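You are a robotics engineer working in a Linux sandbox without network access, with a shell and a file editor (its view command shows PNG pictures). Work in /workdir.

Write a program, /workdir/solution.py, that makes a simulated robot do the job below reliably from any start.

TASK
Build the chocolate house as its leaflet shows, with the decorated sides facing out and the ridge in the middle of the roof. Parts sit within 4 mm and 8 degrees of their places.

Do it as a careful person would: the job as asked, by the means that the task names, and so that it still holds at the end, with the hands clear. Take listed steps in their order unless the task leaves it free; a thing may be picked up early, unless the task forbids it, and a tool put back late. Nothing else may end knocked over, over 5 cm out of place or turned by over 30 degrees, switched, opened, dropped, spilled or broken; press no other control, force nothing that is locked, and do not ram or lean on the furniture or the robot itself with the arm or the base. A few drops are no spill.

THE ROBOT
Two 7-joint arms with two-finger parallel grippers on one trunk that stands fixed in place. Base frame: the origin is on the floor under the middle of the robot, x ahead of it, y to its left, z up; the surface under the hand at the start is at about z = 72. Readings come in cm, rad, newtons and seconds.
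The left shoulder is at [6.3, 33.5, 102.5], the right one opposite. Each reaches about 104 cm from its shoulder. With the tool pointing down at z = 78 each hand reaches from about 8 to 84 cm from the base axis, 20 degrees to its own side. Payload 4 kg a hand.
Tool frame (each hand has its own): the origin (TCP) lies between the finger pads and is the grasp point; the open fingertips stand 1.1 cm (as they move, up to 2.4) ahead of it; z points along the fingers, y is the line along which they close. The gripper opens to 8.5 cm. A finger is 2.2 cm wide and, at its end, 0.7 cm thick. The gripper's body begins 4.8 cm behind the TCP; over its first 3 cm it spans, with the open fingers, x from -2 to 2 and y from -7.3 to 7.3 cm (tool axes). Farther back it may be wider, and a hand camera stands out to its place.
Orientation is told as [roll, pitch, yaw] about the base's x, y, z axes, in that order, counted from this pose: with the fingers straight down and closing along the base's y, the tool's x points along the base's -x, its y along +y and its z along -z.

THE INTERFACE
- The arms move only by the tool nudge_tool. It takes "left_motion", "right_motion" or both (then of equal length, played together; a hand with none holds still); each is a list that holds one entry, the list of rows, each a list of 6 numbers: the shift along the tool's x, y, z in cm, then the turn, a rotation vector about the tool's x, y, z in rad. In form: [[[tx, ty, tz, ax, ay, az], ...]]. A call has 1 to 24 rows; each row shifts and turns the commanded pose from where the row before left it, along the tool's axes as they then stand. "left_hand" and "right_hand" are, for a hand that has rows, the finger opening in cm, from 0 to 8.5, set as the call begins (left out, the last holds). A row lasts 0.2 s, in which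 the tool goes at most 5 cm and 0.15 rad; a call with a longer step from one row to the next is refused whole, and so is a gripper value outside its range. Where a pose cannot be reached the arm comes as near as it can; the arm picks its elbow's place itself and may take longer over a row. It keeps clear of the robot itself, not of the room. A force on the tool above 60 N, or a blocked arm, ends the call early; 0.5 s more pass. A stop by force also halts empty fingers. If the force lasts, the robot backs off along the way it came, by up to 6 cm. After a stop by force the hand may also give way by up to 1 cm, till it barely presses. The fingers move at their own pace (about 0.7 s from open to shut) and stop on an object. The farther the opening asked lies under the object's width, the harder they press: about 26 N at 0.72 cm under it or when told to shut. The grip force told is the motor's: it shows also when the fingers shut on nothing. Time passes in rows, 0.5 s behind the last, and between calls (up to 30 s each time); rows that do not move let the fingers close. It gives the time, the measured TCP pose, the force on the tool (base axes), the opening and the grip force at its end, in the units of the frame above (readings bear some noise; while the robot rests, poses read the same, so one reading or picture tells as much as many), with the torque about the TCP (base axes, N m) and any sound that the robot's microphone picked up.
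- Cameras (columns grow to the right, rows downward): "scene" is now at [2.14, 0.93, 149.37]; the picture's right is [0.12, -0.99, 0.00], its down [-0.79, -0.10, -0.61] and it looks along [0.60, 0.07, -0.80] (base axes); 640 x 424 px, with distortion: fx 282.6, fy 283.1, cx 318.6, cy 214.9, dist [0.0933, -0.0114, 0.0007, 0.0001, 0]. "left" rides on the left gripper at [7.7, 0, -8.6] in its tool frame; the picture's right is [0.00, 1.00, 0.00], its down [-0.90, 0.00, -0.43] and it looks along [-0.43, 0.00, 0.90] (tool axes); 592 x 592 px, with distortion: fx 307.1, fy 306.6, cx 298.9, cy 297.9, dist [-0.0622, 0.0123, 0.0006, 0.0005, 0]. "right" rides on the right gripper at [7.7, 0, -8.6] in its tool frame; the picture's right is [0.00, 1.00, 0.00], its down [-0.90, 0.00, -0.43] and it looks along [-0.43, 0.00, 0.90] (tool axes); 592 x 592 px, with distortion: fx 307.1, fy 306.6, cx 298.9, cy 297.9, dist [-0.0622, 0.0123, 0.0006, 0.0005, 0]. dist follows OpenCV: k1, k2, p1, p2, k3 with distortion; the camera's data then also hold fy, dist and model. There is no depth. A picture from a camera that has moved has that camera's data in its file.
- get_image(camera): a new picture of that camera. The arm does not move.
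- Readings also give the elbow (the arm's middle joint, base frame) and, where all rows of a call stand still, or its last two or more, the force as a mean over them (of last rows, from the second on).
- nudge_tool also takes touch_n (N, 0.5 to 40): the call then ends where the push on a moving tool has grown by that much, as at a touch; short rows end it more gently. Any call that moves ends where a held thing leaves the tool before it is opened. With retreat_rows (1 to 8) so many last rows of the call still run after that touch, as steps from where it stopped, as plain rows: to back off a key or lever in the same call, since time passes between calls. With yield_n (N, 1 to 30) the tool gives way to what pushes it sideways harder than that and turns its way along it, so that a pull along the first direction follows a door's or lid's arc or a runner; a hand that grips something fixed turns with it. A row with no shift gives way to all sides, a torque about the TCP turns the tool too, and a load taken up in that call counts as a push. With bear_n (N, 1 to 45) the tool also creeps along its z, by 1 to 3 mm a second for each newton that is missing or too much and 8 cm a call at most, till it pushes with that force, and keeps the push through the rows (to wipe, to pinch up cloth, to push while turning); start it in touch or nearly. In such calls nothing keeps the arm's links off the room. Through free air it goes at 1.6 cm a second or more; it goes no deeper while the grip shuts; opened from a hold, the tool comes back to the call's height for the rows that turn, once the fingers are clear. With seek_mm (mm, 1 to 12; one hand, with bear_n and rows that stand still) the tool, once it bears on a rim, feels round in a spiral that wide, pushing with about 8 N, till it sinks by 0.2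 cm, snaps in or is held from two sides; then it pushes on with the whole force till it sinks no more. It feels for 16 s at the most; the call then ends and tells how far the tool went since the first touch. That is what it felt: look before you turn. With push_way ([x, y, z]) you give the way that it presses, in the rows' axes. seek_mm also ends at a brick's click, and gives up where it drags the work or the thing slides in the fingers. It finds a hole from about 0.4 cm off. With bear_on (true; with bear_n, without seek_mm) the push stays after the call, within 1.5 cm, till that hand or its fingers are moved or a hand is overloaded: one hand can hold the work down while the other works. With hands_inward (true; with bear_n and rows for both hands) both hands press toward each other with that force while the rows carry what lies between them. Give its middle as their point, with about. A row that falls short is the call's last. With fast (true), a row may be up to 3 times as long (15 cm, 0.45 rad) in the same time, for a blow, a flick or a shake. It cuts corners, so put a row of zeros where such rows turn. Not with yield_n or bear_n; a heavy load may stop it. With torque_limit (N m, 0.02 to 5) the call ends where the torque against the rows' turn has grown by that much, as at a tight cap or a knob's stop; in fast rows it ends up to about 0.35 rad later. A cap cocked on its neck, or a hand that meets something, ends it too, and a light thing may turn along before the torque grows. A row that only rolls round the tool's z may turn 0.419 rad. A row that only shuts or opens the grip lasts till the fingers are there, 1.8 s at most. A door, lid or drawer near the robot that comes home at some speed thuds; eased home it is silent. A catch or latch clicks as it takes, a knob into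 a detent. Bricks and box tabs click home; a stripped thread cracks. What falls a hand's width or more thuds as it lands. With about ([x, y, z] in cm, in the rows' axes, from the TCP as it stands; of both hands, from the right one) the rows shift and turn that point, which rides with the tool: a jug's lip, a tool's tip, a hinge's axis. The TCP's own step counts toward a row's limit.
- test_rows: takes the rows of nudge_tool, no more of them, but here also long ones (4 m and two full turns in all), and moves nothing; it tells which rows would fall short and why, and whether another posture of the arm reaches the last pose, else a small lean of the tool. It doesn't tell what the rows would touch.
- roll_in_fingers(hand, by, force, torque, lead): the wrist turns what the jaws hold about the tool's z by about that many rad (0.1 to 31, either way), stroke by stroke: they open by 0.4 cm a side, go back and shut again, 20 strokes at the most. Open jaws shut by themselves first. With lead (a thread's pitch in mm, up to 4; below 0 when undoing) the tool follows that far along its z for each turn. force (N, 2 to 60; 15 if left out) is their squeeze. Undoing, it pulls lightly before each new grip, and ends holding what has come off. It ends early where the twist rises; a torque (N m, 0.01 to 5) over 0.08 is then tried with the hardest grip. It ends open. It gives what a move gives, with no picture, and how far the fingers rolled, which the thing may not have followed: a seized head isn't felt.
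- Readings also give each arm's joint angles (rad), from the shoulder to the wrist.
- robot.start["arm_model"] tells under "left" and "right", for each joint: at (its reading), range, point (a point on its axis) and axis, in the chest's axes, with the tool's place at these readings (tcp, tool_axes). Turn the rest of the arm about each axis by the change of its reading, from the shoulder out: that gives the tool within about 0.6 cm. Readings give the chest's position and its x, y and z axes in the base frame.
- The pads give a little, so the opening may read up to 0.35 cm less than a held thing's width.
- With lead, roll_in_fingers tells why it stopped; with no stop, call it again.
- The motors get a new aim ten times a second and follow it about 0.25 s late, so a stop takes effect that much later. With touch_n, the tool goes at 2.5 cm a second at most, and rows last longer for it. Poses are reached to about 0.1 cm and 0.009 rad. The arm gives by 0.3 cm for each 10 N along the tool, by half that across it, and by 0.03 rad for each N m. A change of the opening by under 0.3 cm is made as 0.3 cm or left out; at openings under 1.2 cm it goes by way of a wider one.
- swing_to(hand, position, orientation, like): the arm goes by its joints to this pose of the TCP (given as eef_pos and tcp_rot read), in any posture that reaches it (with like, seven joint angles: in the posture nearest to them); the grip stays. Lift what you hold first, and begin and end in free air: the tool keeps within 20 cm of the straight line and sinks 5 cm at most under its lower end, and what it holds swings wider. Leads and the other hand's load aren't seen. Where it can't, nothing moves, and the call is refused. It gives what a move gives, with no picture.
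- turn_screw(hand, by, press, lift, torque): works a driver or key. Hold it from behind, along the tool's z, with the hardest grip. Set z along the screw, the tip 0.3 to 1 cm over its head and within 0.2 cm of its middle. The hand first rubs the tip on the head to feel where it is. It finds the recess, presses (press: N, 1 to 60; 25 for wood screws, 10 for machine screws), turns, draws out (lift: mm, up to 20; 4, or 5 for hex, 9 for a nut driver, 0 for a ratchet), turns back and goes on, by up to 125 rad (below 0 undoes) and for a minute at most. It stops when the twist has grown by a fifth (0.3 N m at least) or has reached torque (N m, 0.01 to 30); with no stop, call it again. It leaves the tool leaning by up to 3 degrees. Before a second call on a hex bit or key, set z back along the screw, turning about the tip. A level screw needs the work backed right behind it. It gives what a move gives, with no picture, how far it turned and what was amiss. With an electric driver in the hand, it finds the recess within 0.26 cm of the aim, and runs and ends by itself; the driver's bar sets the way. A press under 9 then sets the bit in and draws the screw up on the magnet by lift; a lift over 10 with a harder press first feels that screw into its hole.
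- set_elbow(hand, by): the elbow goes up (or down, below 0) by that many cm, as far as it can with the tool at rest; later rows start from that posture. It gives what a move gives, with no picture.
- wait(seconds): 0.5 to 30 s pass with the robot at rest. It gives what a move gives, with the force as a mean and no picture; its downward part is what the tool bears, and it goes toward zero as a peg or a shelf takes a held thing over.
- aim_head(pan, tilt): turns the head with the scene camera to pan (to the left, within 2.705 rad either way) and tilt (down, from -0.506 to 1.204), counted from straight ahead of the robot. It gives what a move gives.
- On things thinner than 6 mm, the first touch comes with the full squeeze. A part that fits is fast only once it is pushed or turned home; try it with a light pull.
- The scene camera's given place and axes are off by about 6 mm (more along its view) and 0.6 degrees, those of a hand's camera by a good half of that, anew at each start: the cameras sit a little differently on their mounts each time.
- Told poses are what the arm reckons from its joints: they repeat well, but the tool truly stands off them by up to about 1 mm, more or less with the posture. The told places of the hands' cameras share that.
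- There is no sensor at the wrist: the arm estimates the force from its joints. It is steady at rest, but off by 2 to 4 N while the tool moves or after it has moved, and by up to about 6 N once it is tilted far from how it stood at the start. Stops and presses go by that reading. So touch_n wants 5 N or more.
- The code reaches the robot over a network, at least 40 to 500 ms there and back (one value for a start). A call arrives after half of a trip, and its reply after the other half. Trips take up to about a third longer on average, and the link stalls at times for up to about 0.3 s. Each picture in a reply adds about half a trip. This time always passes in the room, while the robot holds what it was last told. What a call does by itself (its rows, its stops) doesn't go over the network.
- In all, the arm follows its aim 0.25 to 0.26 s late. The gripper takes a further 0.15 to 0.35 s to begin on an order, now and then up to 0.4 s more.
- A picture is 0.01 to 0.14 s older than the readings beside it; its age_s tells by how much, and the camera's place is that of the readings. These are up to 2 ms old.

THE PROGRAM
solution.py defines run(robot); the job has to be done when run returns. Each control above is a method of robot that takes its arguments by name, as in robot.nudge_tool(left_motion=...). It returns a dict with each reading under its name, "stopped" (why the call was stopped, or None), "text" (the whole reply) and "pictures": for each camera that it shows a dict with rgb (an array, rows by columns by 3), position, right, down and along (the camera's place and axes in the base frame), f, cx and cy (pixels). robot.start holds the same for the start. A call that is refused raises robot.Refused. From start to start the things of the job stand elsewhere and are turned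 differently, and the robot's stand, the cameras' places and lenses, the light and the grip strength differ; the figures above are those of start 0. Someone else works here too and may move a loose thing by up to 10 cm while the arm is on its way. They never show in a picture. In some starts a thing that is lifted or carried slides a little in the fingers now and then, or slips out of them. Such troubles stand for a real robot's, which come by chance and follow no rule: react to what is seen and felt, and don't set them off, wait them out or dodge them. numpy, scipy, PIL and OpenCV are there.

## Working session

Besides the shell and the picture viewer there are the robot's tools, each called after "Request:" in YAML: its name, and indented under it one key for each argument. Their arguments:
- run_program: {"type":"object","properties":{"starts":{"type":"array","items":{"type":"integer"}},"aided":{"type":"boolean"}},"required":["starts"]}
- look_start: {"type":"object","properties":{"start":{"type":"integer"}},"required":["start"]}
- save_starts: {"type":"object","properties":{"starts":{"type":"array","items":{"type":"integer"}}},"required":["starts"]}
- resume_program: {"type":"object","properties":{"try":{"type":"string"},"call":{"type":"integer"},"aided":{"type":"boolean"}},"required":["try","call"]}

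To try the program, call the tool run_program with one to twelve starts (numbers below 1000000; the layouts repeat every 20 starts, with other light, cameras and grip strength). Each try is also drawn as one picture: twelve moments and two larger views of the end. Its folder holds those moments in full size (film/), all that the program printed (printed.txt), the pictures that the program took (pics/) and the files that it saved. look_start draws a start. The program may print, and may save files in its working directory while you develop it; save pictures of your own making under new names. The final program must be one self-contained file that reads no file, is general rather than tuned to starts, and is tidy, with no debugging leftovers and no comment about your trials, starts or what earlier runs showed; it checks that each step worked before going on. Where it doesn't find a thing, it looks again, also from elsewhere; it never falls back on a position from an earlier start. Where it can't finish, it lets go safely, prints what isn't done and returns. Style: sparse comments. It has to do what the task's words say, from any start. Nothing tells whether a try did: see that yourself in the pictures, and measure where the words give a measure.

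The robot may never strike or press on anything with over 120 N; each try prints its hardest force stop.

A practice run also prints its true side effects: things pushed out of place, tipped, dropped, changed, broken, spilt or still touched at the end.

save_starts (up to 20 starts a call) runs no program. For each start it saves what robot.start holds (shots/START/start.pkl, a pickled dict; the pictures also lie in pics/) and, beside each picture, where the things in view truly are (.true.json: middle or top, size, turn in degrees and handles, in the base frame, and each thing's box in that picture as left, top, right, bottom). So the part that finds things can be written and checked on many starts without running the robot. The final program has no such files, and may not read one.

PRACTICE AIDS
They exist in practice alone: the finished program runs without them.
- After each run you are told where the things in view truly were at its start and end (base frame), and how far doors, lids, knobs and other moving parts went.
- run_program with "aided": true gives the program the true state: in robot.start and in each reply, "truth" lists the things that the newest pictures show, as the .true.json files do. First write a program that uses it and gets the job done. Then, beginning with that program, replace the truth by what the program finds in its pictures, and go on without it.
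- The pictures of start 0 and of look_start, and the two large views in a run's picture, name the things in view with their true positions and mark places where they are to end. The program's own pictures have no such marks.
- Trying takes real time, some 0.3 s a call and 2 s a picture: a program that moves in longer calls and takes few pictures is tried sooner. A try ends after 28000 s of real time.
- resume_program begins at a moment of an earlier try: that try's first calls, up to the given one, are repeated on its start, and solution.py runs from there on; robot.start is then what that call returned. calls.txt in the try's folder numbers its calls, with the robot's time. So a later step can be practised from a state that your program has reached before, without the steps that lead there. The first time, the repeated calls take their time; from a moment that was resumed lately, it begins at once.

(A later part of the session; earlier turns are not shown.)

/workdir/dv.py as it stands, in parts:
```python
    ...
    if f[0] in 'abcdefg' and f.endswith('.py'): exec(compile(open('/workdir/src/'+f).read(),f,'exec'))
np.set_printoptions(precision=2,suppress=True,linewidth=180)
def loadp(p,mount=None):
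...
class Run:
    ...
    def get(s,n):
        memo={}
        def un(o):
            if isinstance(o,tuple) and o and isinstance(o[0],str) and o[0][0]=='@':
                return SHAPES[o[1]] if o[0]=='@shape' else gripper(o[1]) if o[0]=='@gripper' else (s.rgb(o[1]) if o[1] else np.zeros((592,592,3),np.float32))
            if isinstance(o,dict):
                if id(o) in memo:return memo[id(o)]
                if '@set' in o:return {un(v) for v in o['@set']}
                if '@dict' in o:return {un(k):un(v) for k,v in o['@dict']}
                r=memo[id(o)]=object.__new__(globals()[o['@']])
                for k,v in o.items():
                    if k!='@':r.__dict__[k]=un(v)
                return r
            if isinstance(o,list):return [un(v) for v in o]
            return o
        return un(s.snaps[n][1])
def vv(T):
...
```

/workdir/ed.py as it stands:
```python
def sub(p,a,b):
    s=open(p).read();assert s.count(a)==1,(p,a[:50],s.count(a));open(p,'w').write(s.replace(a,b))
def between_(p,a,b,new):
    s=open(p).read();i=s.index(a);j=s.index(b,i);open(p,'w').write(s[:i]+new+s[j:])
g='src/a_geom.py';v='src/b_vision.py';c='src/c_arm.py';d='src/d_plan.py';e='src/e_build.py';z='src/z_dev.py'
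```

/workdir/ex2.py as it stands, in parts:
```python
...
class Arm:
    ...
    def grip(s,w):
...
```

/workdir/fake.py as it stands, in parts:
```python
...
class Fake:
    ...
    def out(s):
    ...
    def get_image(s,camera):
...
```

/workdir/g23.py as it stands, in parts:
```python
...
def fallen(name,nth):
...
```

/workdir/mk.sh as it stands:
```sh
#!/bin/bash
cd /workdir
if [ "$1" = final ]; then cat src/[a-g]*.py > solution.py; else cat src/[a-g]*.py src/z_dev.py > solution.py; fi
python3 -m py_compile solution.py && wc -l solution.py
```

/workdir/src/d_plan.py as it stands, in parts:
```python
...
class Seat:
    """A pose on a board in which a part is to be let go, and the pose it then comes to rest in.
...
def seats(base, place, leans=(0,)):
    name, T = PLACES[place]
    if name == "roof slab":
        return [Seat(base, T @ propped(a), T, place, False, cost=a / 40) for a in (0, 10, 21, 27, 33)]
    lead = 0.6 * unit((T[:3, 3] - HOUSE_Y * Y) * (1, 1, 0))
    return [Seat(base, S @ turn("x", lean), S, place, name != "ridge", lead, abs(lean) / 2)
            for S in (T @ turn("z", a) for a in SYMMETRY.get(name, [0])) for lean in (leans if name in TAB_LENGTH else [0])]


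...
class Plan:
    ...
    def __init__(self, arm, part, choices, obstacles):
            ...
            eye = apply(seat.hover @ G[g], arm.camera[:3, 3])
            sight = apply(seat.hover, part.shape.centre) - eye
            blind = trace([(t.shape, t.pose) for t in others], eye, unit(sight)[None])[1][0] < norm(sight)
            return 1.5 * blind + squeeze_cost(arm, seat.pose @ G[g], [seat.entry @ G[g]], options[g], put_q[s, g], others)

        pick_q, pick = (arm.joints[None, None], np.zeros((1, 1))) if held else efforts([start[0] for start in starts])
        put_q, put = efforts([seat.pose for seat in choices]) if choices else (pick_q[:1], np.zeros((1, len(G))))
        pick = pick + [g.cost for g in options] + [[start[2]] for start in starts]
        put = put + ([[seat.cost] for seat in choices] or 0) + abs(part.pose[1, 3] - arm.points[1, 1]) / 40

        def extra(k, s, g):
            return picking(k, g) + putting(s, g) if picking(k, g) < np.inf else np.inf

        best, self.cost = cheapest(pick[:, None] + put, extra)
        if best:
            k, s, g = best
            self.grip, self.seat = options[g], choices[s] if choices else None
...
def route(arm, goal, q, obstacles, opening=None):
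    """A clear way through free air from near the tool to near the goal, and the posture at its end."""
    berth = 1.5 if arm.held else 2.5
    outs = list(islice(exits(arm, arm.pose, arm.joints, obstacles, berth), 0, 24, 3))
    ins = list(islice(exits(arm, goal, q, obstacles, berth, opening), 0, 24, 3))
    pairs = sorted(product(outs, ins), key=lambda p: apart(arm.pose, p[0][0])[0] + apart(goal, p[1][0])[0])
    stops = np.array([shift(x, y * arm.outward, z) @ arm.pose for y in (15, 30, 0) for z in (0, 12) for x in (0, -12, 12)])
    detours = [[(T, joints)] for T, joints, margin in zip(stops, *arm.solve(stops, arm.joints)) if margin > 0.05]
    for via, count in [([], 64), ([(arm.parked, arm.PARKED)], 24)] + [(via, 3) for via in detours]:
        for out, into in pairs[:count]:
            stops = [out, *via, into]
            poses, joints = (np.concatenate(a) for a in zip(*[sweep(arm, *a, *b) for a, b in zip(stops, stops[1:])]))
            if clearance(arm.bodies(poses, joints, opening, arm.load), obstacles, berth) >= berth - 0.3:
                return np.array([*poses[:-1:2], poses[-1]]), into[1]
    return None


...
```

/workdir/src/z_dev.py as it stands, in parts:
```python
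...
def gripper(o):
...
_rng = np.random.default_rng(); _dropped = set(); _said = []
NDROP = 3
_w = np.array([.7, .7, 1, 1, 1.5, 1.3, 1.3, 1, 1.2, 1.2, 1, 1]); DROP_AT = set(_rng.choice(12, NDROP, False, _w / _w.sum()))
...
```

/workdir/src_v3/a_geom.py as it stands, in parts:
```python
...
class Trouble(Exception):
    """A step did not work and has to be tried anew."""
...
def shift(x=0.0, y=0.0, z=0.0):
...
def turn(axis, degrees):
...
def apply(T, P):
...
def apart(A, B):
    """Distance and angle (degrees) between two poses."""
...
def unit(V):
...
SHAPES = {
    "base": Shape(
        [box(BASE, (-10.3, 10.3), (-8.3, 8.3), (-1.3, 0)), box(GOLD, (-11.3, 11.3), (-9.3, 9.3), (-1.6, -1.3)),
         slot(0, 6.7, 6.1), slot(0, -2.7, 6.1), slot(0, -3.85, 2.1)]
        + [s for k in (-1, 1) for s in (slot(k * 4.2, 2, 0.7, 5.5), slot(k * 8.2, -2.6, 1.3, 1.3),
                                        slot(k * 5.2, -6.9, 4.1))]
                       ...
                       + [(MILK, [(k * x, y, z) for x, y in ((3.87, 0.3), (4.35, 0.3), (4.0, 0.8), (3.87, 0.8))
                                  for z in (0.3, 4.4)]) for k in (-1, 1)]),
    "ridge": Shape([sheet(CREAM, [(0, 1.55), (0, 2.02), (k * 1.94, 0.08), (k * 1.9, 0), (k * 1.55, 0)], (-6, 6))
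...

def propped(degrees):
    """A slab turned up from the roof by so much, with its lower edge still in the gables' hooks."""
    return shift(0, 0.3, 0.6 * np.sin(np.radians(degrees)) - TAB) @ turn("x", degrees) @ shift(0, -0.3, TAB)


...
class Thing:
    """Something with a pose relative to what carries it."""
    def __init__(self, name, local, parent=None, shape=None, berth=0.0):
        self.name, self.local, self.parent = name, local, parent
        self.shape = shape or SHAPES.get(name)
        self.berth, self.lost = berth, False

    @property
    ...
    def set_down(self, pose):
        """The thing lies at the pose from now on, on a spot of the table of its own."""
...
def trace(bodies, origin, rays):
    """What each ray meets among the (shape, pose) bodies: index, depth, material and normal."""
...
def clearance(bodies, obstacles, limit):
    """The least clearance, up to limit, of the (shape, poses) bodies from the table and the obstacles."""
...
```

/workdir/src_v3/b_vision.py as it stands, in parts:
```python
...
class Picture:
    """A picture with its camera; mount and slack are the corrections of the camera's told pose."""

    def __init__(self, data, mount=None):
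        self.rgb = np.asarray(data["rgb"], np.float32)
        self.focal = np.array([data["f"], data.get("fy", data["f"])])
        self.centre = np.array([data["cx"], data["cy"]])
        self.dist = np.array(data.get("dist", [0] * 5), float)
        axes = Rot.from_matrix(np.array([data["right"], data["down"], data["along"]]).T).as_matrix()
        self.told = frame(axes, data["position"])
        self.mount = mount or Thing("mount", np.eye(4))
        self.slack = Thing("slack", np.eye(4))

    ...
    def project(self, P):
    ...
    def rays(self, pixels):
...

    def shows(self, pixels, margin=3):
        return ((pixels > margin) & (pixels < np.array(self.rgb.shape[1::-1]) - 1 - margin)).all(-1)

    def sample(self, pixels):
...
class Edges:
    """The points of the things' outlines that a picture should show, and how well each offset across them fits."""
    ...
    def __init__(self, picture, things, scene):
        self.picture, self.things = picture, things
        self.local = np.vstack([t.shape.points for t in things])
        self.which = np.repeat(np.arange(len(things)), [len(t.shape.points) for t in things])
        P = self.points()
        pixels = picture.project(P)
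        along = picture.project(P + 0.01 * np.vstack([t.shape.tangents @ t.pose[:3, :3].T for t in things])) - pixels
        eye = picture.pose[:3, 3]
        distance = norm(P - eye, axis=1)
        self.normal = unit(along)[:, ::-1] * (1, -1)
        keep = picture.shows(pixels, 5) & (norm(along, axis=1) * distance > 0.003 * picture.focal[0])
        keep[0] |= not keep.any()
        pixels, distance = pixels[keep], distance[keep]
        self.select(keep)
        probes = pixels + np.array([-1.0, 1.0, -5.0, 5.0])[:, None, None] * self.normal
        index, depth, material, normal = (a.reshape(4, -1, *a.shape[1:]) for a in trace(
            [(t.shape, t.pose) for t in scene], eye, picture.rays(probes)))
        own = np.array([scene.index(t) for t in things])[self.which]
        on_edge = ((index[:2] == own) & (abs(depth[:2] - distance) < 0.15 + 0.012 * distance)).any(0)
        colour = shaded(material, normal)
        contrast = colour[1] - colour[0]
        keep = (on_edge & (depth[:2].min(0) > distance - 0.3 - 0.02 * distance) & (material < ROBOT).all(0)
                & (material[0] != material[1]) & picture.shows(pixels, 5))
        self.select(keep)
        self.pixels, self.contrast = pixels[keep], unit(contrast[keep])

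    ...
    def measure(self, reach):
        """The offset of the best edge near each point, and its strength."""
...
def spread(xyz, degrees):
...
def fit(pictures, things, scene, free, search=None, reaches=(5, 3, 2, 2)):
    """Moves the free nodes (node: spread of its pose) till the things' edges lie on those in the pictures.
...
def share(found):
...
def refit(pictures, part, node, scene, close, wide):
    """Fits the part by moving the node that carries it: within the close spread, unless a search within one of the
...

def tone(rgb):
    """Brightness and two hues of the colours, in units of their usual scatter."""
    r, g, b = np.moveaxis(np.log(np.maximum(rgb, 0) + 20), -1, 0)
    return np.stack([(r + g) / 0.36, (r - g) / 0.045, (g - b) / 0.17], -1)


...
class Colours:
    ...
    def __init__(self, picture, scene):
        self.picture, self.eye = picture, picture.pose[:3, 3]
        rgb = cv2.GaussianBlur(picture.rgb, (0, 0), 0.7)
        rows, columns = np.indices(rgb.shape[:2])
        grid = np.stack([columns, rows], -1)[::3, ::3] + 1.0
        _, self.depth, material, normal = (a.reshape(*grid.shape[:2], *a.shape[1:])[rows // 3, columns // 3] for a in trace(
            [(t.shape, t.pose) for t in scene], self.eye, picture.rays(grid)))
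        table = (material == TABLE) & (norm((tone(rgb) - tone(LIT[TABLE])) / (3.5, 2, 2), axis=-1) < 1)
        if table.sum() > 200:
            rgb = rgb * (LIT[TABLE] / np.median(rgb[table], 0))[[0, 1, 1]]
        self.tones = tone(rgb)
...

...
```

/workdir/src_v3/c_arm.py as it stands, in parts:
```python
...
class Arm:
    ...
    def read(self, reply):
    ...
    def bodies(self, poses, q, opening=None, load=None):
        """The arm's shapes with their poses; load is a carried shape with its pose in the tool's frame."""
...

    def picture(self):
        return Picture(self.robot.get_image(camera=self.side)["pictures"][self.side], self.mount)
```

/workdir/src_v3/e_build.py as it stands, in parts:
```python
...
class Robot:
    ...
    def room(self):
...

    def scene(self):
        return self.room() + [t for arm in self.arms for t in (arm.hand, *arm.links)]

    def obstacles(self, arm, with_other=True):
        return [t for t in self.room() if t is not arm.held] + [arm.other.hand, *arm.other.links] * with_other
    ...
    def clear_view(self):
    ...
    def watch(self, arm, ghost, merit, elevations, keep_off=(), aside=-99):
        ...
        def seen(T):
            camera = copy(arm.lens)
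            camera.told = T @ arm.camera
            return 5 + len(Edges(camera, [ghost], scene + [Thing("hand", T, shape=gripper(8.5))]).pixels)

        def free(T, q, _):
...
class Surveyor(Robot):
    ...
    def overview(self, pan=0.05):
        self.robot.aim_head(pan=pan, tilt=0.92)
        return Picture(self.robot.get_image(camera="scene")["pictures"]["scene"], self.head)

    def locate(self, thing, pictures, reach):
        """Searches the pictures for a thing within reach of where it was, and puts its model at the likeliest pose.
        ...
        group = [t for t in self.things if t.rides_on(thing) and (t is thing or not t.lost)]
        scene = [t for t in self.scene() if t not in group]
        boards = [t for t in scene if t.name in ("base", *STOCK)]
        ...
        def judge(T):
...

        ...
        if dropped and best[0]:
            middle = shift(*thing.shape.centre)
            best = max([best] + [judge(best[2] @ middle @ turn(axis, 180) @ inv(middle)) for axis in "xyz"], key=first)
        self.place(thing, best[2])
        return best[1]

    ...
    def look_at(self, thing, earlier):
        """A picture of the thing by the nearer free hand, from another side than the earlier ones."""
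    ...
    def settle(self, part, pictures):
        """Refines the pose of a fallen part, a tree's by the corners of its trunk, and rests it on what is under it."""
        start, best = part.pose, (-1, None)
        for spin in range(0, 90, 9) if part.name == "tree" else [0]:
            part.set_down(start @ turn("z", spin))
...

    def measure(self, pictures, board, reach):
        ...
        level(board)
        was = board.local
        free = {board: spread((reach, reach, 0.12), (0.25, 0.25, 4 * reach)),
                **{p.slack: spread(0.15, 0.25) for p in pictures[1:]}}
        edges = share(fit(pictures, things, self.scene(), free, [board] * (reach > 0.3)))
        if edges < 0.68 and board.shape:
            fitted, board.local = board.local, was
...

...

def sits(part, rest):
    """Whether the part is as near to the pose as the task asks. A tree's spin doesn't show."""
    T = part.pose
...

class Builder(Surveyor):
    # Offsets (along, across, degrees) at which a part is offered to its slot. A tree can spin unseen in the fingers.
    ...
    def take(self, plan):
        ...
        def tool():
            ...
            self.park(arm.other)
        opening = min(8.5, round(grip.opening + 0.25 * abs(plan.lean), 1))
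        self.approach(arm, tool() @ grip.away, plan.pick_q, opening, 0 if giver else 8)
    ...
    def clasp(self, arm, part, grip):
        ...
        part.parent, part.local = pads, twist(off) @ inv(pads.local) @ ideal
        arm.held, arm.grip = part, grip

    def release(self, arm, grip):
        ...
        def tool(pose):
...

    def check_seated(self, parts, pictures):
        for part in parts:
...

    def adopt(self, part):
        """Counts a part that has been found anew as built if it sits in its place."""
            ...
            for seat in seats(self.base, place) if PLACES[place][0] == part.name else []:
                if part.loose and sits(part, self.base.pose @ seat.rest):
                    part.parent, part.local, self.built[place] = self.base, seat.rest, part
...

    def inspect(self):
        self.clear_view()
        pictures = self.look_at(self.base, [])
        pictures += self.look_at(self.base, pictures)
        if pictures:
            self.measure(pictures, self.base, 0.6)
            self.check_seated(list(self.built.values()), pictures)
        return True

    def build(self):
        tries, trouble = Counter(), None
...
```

```bash
cd /workdir && cat > e1.py <<'EOF'
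from ed import *
import re
# the robot's own bodies go with each picture
sub(v,'''    """A picture with its camera; mount and slack are the corrections of the camera's told pose."""

    def __init__(self, data, mount=None):
''','''    """A picture with its camera, and the robot's (shape, pose) bodies as they stood for it.
    Mount and slack are the corrections of the camera's told pose."""

    def __init__(self, data, mount=None, bodies=()):
        self.bodies = bodies
''')
sub(v,'''    def shows(self, pixels''','''    def meets(self, scene, rays):
        return trace([*((t.shape, t.pose) for t in scene), *self.bodies], self.pose[:3, 3], rays)

    def shows(self, pixels''')
sub(v,'''(a.reshape(4, -1, *a.shape[1:]) for a in trace(
            [(t.shape, t.pose) for t in scene], eye, picture.rays(probes)))''','''(a.reshape(4, -1, *a.shape[1:]) for a in picture.meets(scene, picture.rays(probes)))''')
sub(v,'''[rows // 3, columns // 3] for a in trace(
            [(t.shape, t.pose) for t in scene], self.eye, picture.rays(grid)))''','''[rows // 3, columns // 3]
                                           for a in picture.meets(scene, picture.rays(grid)))''')
sub(c,'''    def picture(self):
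        return Picture(self.robot.get_image(camera=self.side)["pictures"][self.side], self.mount)''','''    def both(self):
        return [(t.shape, t.pose) for arm in (self, self.other) for t in (arm.hand, *arm.links)]

    def picture(self):
        return Picture(self.robot.get_image(camera=self.side)["pictures"][self.side], self.mount, self.both())''')
sub(e,'''["pictures"]["scene"], self.head)''','''["pictures"]["scene"], self.head, self.arms[0].both())''')
sub(e,'''    def scene(self):
        return self.room() + [t for arm in self.arms for t in (arm.hand, *arm.links)]

''','')
s=open(e).read().replace("self.scene()","self.room()");open(e,'w').write(s)
sub(e,'''            camera.told = T @ arm.camera
            return 5 + len(Edges(camera, [ghost], scene + [Thing("hand", T, shape=gripper(8.5))]).pixels)''','''            camera.told, camera.bodies = T @ arm.camera, [(gripper(8.5), T)]
            return 5 + len(Edges(camera, [ghost], scene).pixels)''')
# measuring a board
between_(e,"        was = board.local\n        free = {board: spread((reach","        if edges < 0.68",'''        free = {board: spread((reach, reach, 0.12), (0.25, 0.25, 4 * reach)), **{p.slack: spread(0.2, 0.35) for p in pictures[1:]}}
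        start, was, fits = [node.local for node in free], board.local, []
        for searching in (False, True):
            for picture, node, local in zip(pictures, free, start):
                node.local = local
                if searching:
                    fit([picture], things, self.room(), {node: free[node]}, [node], (5, 3))
            found = fit(pictures, things, self.room(), free)
            fits.append((share(found) - 0.01 * searching, [node.local for node in free]))
        edges, locals_ = max(fits, key=first)
        for node, local in zip(free, locals_):
            node.local = local
''')
sub(d,'''    berth = 1.5 if arm.held else 2.5
''','''    berth = 1.5 if arm.held else 2.5
    if clearance(arm.bodies(goal, q, opening, arm.load), obstacles, 0.5) < 0.5:
        return None
''')
# the slab's two faces
sub(g,"for z in (0.3, 4.4)]) for k in (-1, 1)]),","for z in (0.9, 4.4)]) for k in (-1, 1)]),")
sub(g,'''def propped(degrees):''','''def flipped(name, axis):
    """A half turn of a part that keeps its middle plane and the middle of its outline."""
    middle = shift(z=SHAPES[name].centre[2])
    return middle @ turn(axis, 180) @ inv(middle)


def propped(degrees):''')
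sub(d,'''        return [Seat(base, T @ propped(a), T, place, False, cost=a / 40) for a in (0, 10, 21, 27, 33)]''','''        return [Seat(base, T @ propped(a) @ F, T @ F, place, False, cost=a / 40)
                for a in (0, 10, 21, 27, 33) for F in (np.eye(4), flipped(name, "y"))]''')
sub(e,'''            middle = shift(*thing.shape.centre)
            best = max([best] + [judge(best[2] @ middle @ turn(axis, 180) @ inv(middle)) for axis in "xyz"], key=first)
''','''            best = max([best] + [judge(best[2] @ flipped(thing.name, axis)) for axis in "xyz"], key=first)
''')
sub(v,'''def tone(rgb):''','''def grooves_in_front(pictures, slab, scene):
    """Whether the pictures show the slab's grooves on its model's front, and a smooth middle on its back."""
    x, z = np.meshgrid(np.add.outer((-2, 0, 2), np.linspace(-0.7, 0.7, 15)), np.linspace(0, 5.3, 18))
    vote = 0
    for picture in pictures:
        eye = picture.pose[:3, 3]
        facing = unit(apply(inv(slab.pose), eye) - slab.shape.centre)[1]
        P = apply(slab.pose, np.stack([x, np.full_like(x, 0.3 * np.sign(facing)), z], -1))
        pixels = picture.project(P)
        seen = (picture.meets(scene, picture.rays(pixels))[0].reshape(x.shape) == scene.index(slab)) & picture.shows(pixels)
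        light = np.log(picture.sample(pixels).clip(0).mean(2) + 15).reshape(18, 3, 15)
        dips = light - np.linspace(light[..., 0], light[..., -1], 15, axis=-1)
        for k, rows in enumerate(seen.reshape(18, 3, 15).all(2).T):
            if rows.sum() > 3:
                vote -= facing * rows.mean() * np.clip(np.log(np.ptp(np.median(dips[rows, k], 0)) / 0.045 + 1e-6), -1, 1)
    return vote >= 0


def tone(rgb):''')
sub(e,'''        start, best = part.pose, (-1, None)
''','''        if part.name == "roof slab" and not grooves_in_front(pictures, part, self.room()):
            part.set_down(part.pose @ flipped(part.name, "z"))
        start, best = part.pose, (-1, None)
''')
# other directions after a failed try at a loose part
sub(g,"        self.berth, self.lost = berth, False\n","        self.berth, self.lost, self.tried = berth, False, []\n")
sub(d,'''        put = put + (''','''        for ahead in part.tried:
            pick += 2 * ((part.pose @ G)[:, :3, 2] @ ahead > 0.9)
        put = put + (''')
sub(e,'''        opening = min(8.5, round(grip.opening''','''        part.tried += [tool()[:3, 2]] * part.loose
        opening = min(8.5, round(grip.opening''')
sub(e,'''        arm.held, arm.grip = part, grip
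''','''        arm.held, arm.grip, part.tried = part, grip, []
''')
# a second opinion on a part that seems out of place
between_(e,"    def check_seated(","    def adopt(",'''    def seen_at(self, part, pictures):
        """Where the pictures show the part; None if not near where it should be."""
        local = part.local
        agrees = refit(pictures, part, part, self.room(), spread(0.06, 1), [spread(0.25, 3), spread(0.5, 8)])
        pose, part.local = part.pose, local
        return pose if agrees > 0.35 else None

    def check_seated(self, parts, pictures):
        """Counts a part as lost if it seems out of place in the pictures, and then in new ones that are aimed at it."""
        for part in [part for part in parts if not sits(part, self.seen_at(part, pictures), part.pose)]:
            pose = self.seen_at(part, self.close_look(part) or pictures)
            if not sits(part, pose, part.pose):
                self.built = {place: t for place, t in self.built.items() if t is not part}
                part.set_down(part.pose if pose is None else pose)
                part.lost = True
                raise Trouble(f"the {part.name} does not sit right")

    def close_look(self, thing):
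        self.clear_view()
        pictures = self.look_at(thing, [])
        pictures += self.look_at(thing, pictures)
        if pictures:
            self.measure(pictures, thing.root, 0.6)
        return pictures

''')
between_(e,"def sits(","class Builder(",'''def sits(part, pose, rest):
    """Whether the part at that pose is as near to rest as the task asks. A tree's spin doesn't show."""
    if pose is None:
        return False
    distance, degrees = apart(pose @ shift(*part.shape.centre), rest @ shift(*part.shape.centre))
    if part.name == "tree":
        degrees = np.degrees(norm(pose[:3, 2] - rest[:3, 2]))
    return distance < (0.28 if part.name == "ridge" else 0.4) and degrees < 6


''')
sub(e,"sits(part, self.base.pose @ seat.rest)","sits(part, part.pose, self.base.pose @ seat.rest)")
between_(e,"    def inspect(self):","    def build(self):",'''    def inspect(self):
        pictures = self.close_look(self.base)
        if pictures:
            self.check_seated(list(self.built.values()), pictures)
        return True

''')
# offline tools: older snapshots
sub('dv.py',"        return un(s.snaps[n][1])","""        k=un(s.snaps[n][1])
        for p in k.get('pictures',[]):
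            if not hasattr(p,'bodies'): p.bodies=k['b'].arms[0].both() if 'b' in k else ()
        for t in k['b'].things if 'b' in k else []: t.__dict__.setdefault('tried',[])
        return k""")
sub('dv.py',"np.set_printoptions(","Robot.scene=lambda s:s.room()\nnp.set_printoptions(")
EOF
python3 e1.py && ./mk.sh && cat > t6.py <<'EOF'
from g23 import *
import dv
for name,nth in (('013_start32',0),('013_start32',1),('013_start29',0),('013_start30',1),('013_start34',1),('013_start33',1)):
    r,b,t,pics,reach=fallen(name,nth)
    for p in pics[:-1]:
        T=p.told@inv(b.arms[0].camera);p.bodies=[(gripper(8.5),T)]
    b.locate(t,pics,reach);t.lost=False
    P=np.ptp;vals=[]
    def ptp(a,**k): vals.append(P(a,**k));return vals[-1]
    np.ptp=ptp;ok=grooves_in_front(pics,t,b.room());np.ptp=P
    b.settle(t,pics);tr=min([x for x in r.truth[pics[-1].idx] if 'slab' in x['name']],key=lambda x:norm(x['centre']-t.middle))
    print(name,ok,np.array(vals).round(3).tolist(),t.pose[:3,1],t.middle-tr['centre'])
EOF
OMP_NUM_THREADS=1 python3 t6.py
```

```text
1917 solution.py
013_start32 False [0.007000000216066837, 0.004999999888241291, 0.007000000216066837, 0.009999999776482582, 0.004000000189989805, 0.007000000216066837, 0.017999999225139618, 0.006000000052154064, 0.007000000216066837] [0.03 0.03 1.  ] [-0.02  0.06  0.07]
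013_start32 False [0.00800000037997961, 0.007000000216066837, 0.008999999612569809, 0.007000000216066837, 0.004000000189989805, 0.007000000216066837, 0.004999999888241291, 0.006000000052154064, 0.007000000216066837] [-0.02 -0.01  1.  ] [-0.01  0.01  0.07]
013_start29 True [0.017000000923871994, 0.02500000037252903, 0.017000000923871994, 0.03200000151991844, 0.013000000268220901, 0.014000000432133675, 0.010999999940395355, 0.01899999938905239, 0.009999999776482582] [-0.01 -0.02  1.  ] [-0.01  0.02  0.08]
013_start30 True [0.3160000145435333, 0.3089999854564667, 0.2669999897480011, 0.24699999392032623, 0.31200000643730164, 0.32899999618530273, 0.2800000011920929, 0.2939999997615814, 0.2980000078678131] [-0.15 -0.28 -0.95] [-0.06 -0.12 -0.13]
013_start34 True [0.41100001335144043, 0.3799999952316284, 0.3569999933242798, 0.2980000078678131, 0.3160000145435333, 0.2919999957084656, 0.37299999594688416, 0.37400001287460327, 0.4000000059604645] [-0.48 -0.03 -0.88] [-0.05  0.03 -0.16]
013_start33 True [0.2879999876022339, 0.46000000834465027, 0.42100000381469727, 0.039000000804662704, 0.02199999988079071, 0.027000000700354576, 0.013000000268220901, 0.01600000075995922, 0.04500000178813934] [ 0.99 -0.13 -0.  ] [ 0.14 -0.08  0.09]
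```

```bash
cd /workdir && sed -i 's|0)) / 0.045 + 1e-6)|0)) / 0.09 + 1e-6)|' src/b_vision.py && sed -i 's/^NDROP = 3/NDROP = 0/' src/z_dev.py && ./mk.sh && cat > t7.py <<'EOF'
from dv import *
for name,n in (('013_start28',838),('013_start33',923)):
    r=Run(name);k=r.get(n);b=k['b'];P=k['pictures']
    for p in P[:-1]: p.bodies=[(gripper(8.5),p.told@inv(b.arms[0].camera))]
    b.measure(P,b.base,.6);out=[]
    for part in k['parts']:
        T=b.seen_at(part,P);m=shift(*part.shape.centre);out.append(part.name+(' none' if T is None else ' %.2f/%.0f'%apart(T@m,part.pose@m)))
    print(out)
r=Run('013_start33');k=r.get(563);b=k['b'];b.measure(k['pictures'],b.base,.25);print(b.base.pose[:3,3])
EOF
OMP_NUM_THREADS=1 python3 t7.py; ./fk.sh 14 16; cat ev.py
```

```text
1917 solution.py
['wall 0.00/0', 'wall 0.03/0', 'gable 0.06/1', 'gable 0.19/3', 'door 0.04/0', 'roof slab 0.41/1', 'roof slab 0.06/0', 'ridge 0.04/0', 'tree 0.02/0', 'tree 0.05/0', 'fence 0.02/0', 'fence 0.01/0']
['wall 0.00/0', 'wall 0.02/1', 'gable 0.08/1', 'gable 0.03/0', 'door 0.03/0', 'roof slab 0.43/5', 'roof slab 0.04/0', 'ridge 0.50/0', 'tree 0.02/0', 'tree 0.12/3', 'fence 0.01/0', 'fence 0.02/0']
[51.28 -2.98 73.63]
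14 .86 .77 .63 .50 .79 .96 .62 .73 .78 .24 .21 .39  F1 DEV built 12 calls 362 pics 134 sim 0s real 49s cpu 49s
16 .88 .78 .61 .74 .79 .90 .64 .43 .30 .03 .69 .86  F2 DEV built 12 calls 362 pics 134 sim 0s real 65s cpu 64s
# true offsets of the built parts in the base's frame, from the last truth seen for each (aided runs)
from dv import *
import sys
for name in sys.argv[1:]:
    r=Run(name);idx=sorted(r.truth);out=[]
    B=[t for i in idx for t in r.truth[i] if t['name'].endswith('base')][-1];B=spot(*B['centre'][:2],B['yaw'],73.6)
    for n,T in PLACES:
        c=apply(B@T,SHAPES[n].centre)
        hit=[t for i in idx[-30:] for t in r.truth[i] if t['name'].endswith(n) and norm(t['centre']-c)<1.5]
        if not hit: out.append(n[:2]+' -');continue
        d=(hit[-1]['centre']-c)@B[:3,:3];out.append('%s %s t%.0f'%(n[:2],' '.join('%.2f'%x for x in d).replace('0.','.'),hit[-1]['tilt']))
    print(name,' | '.join(out))
```

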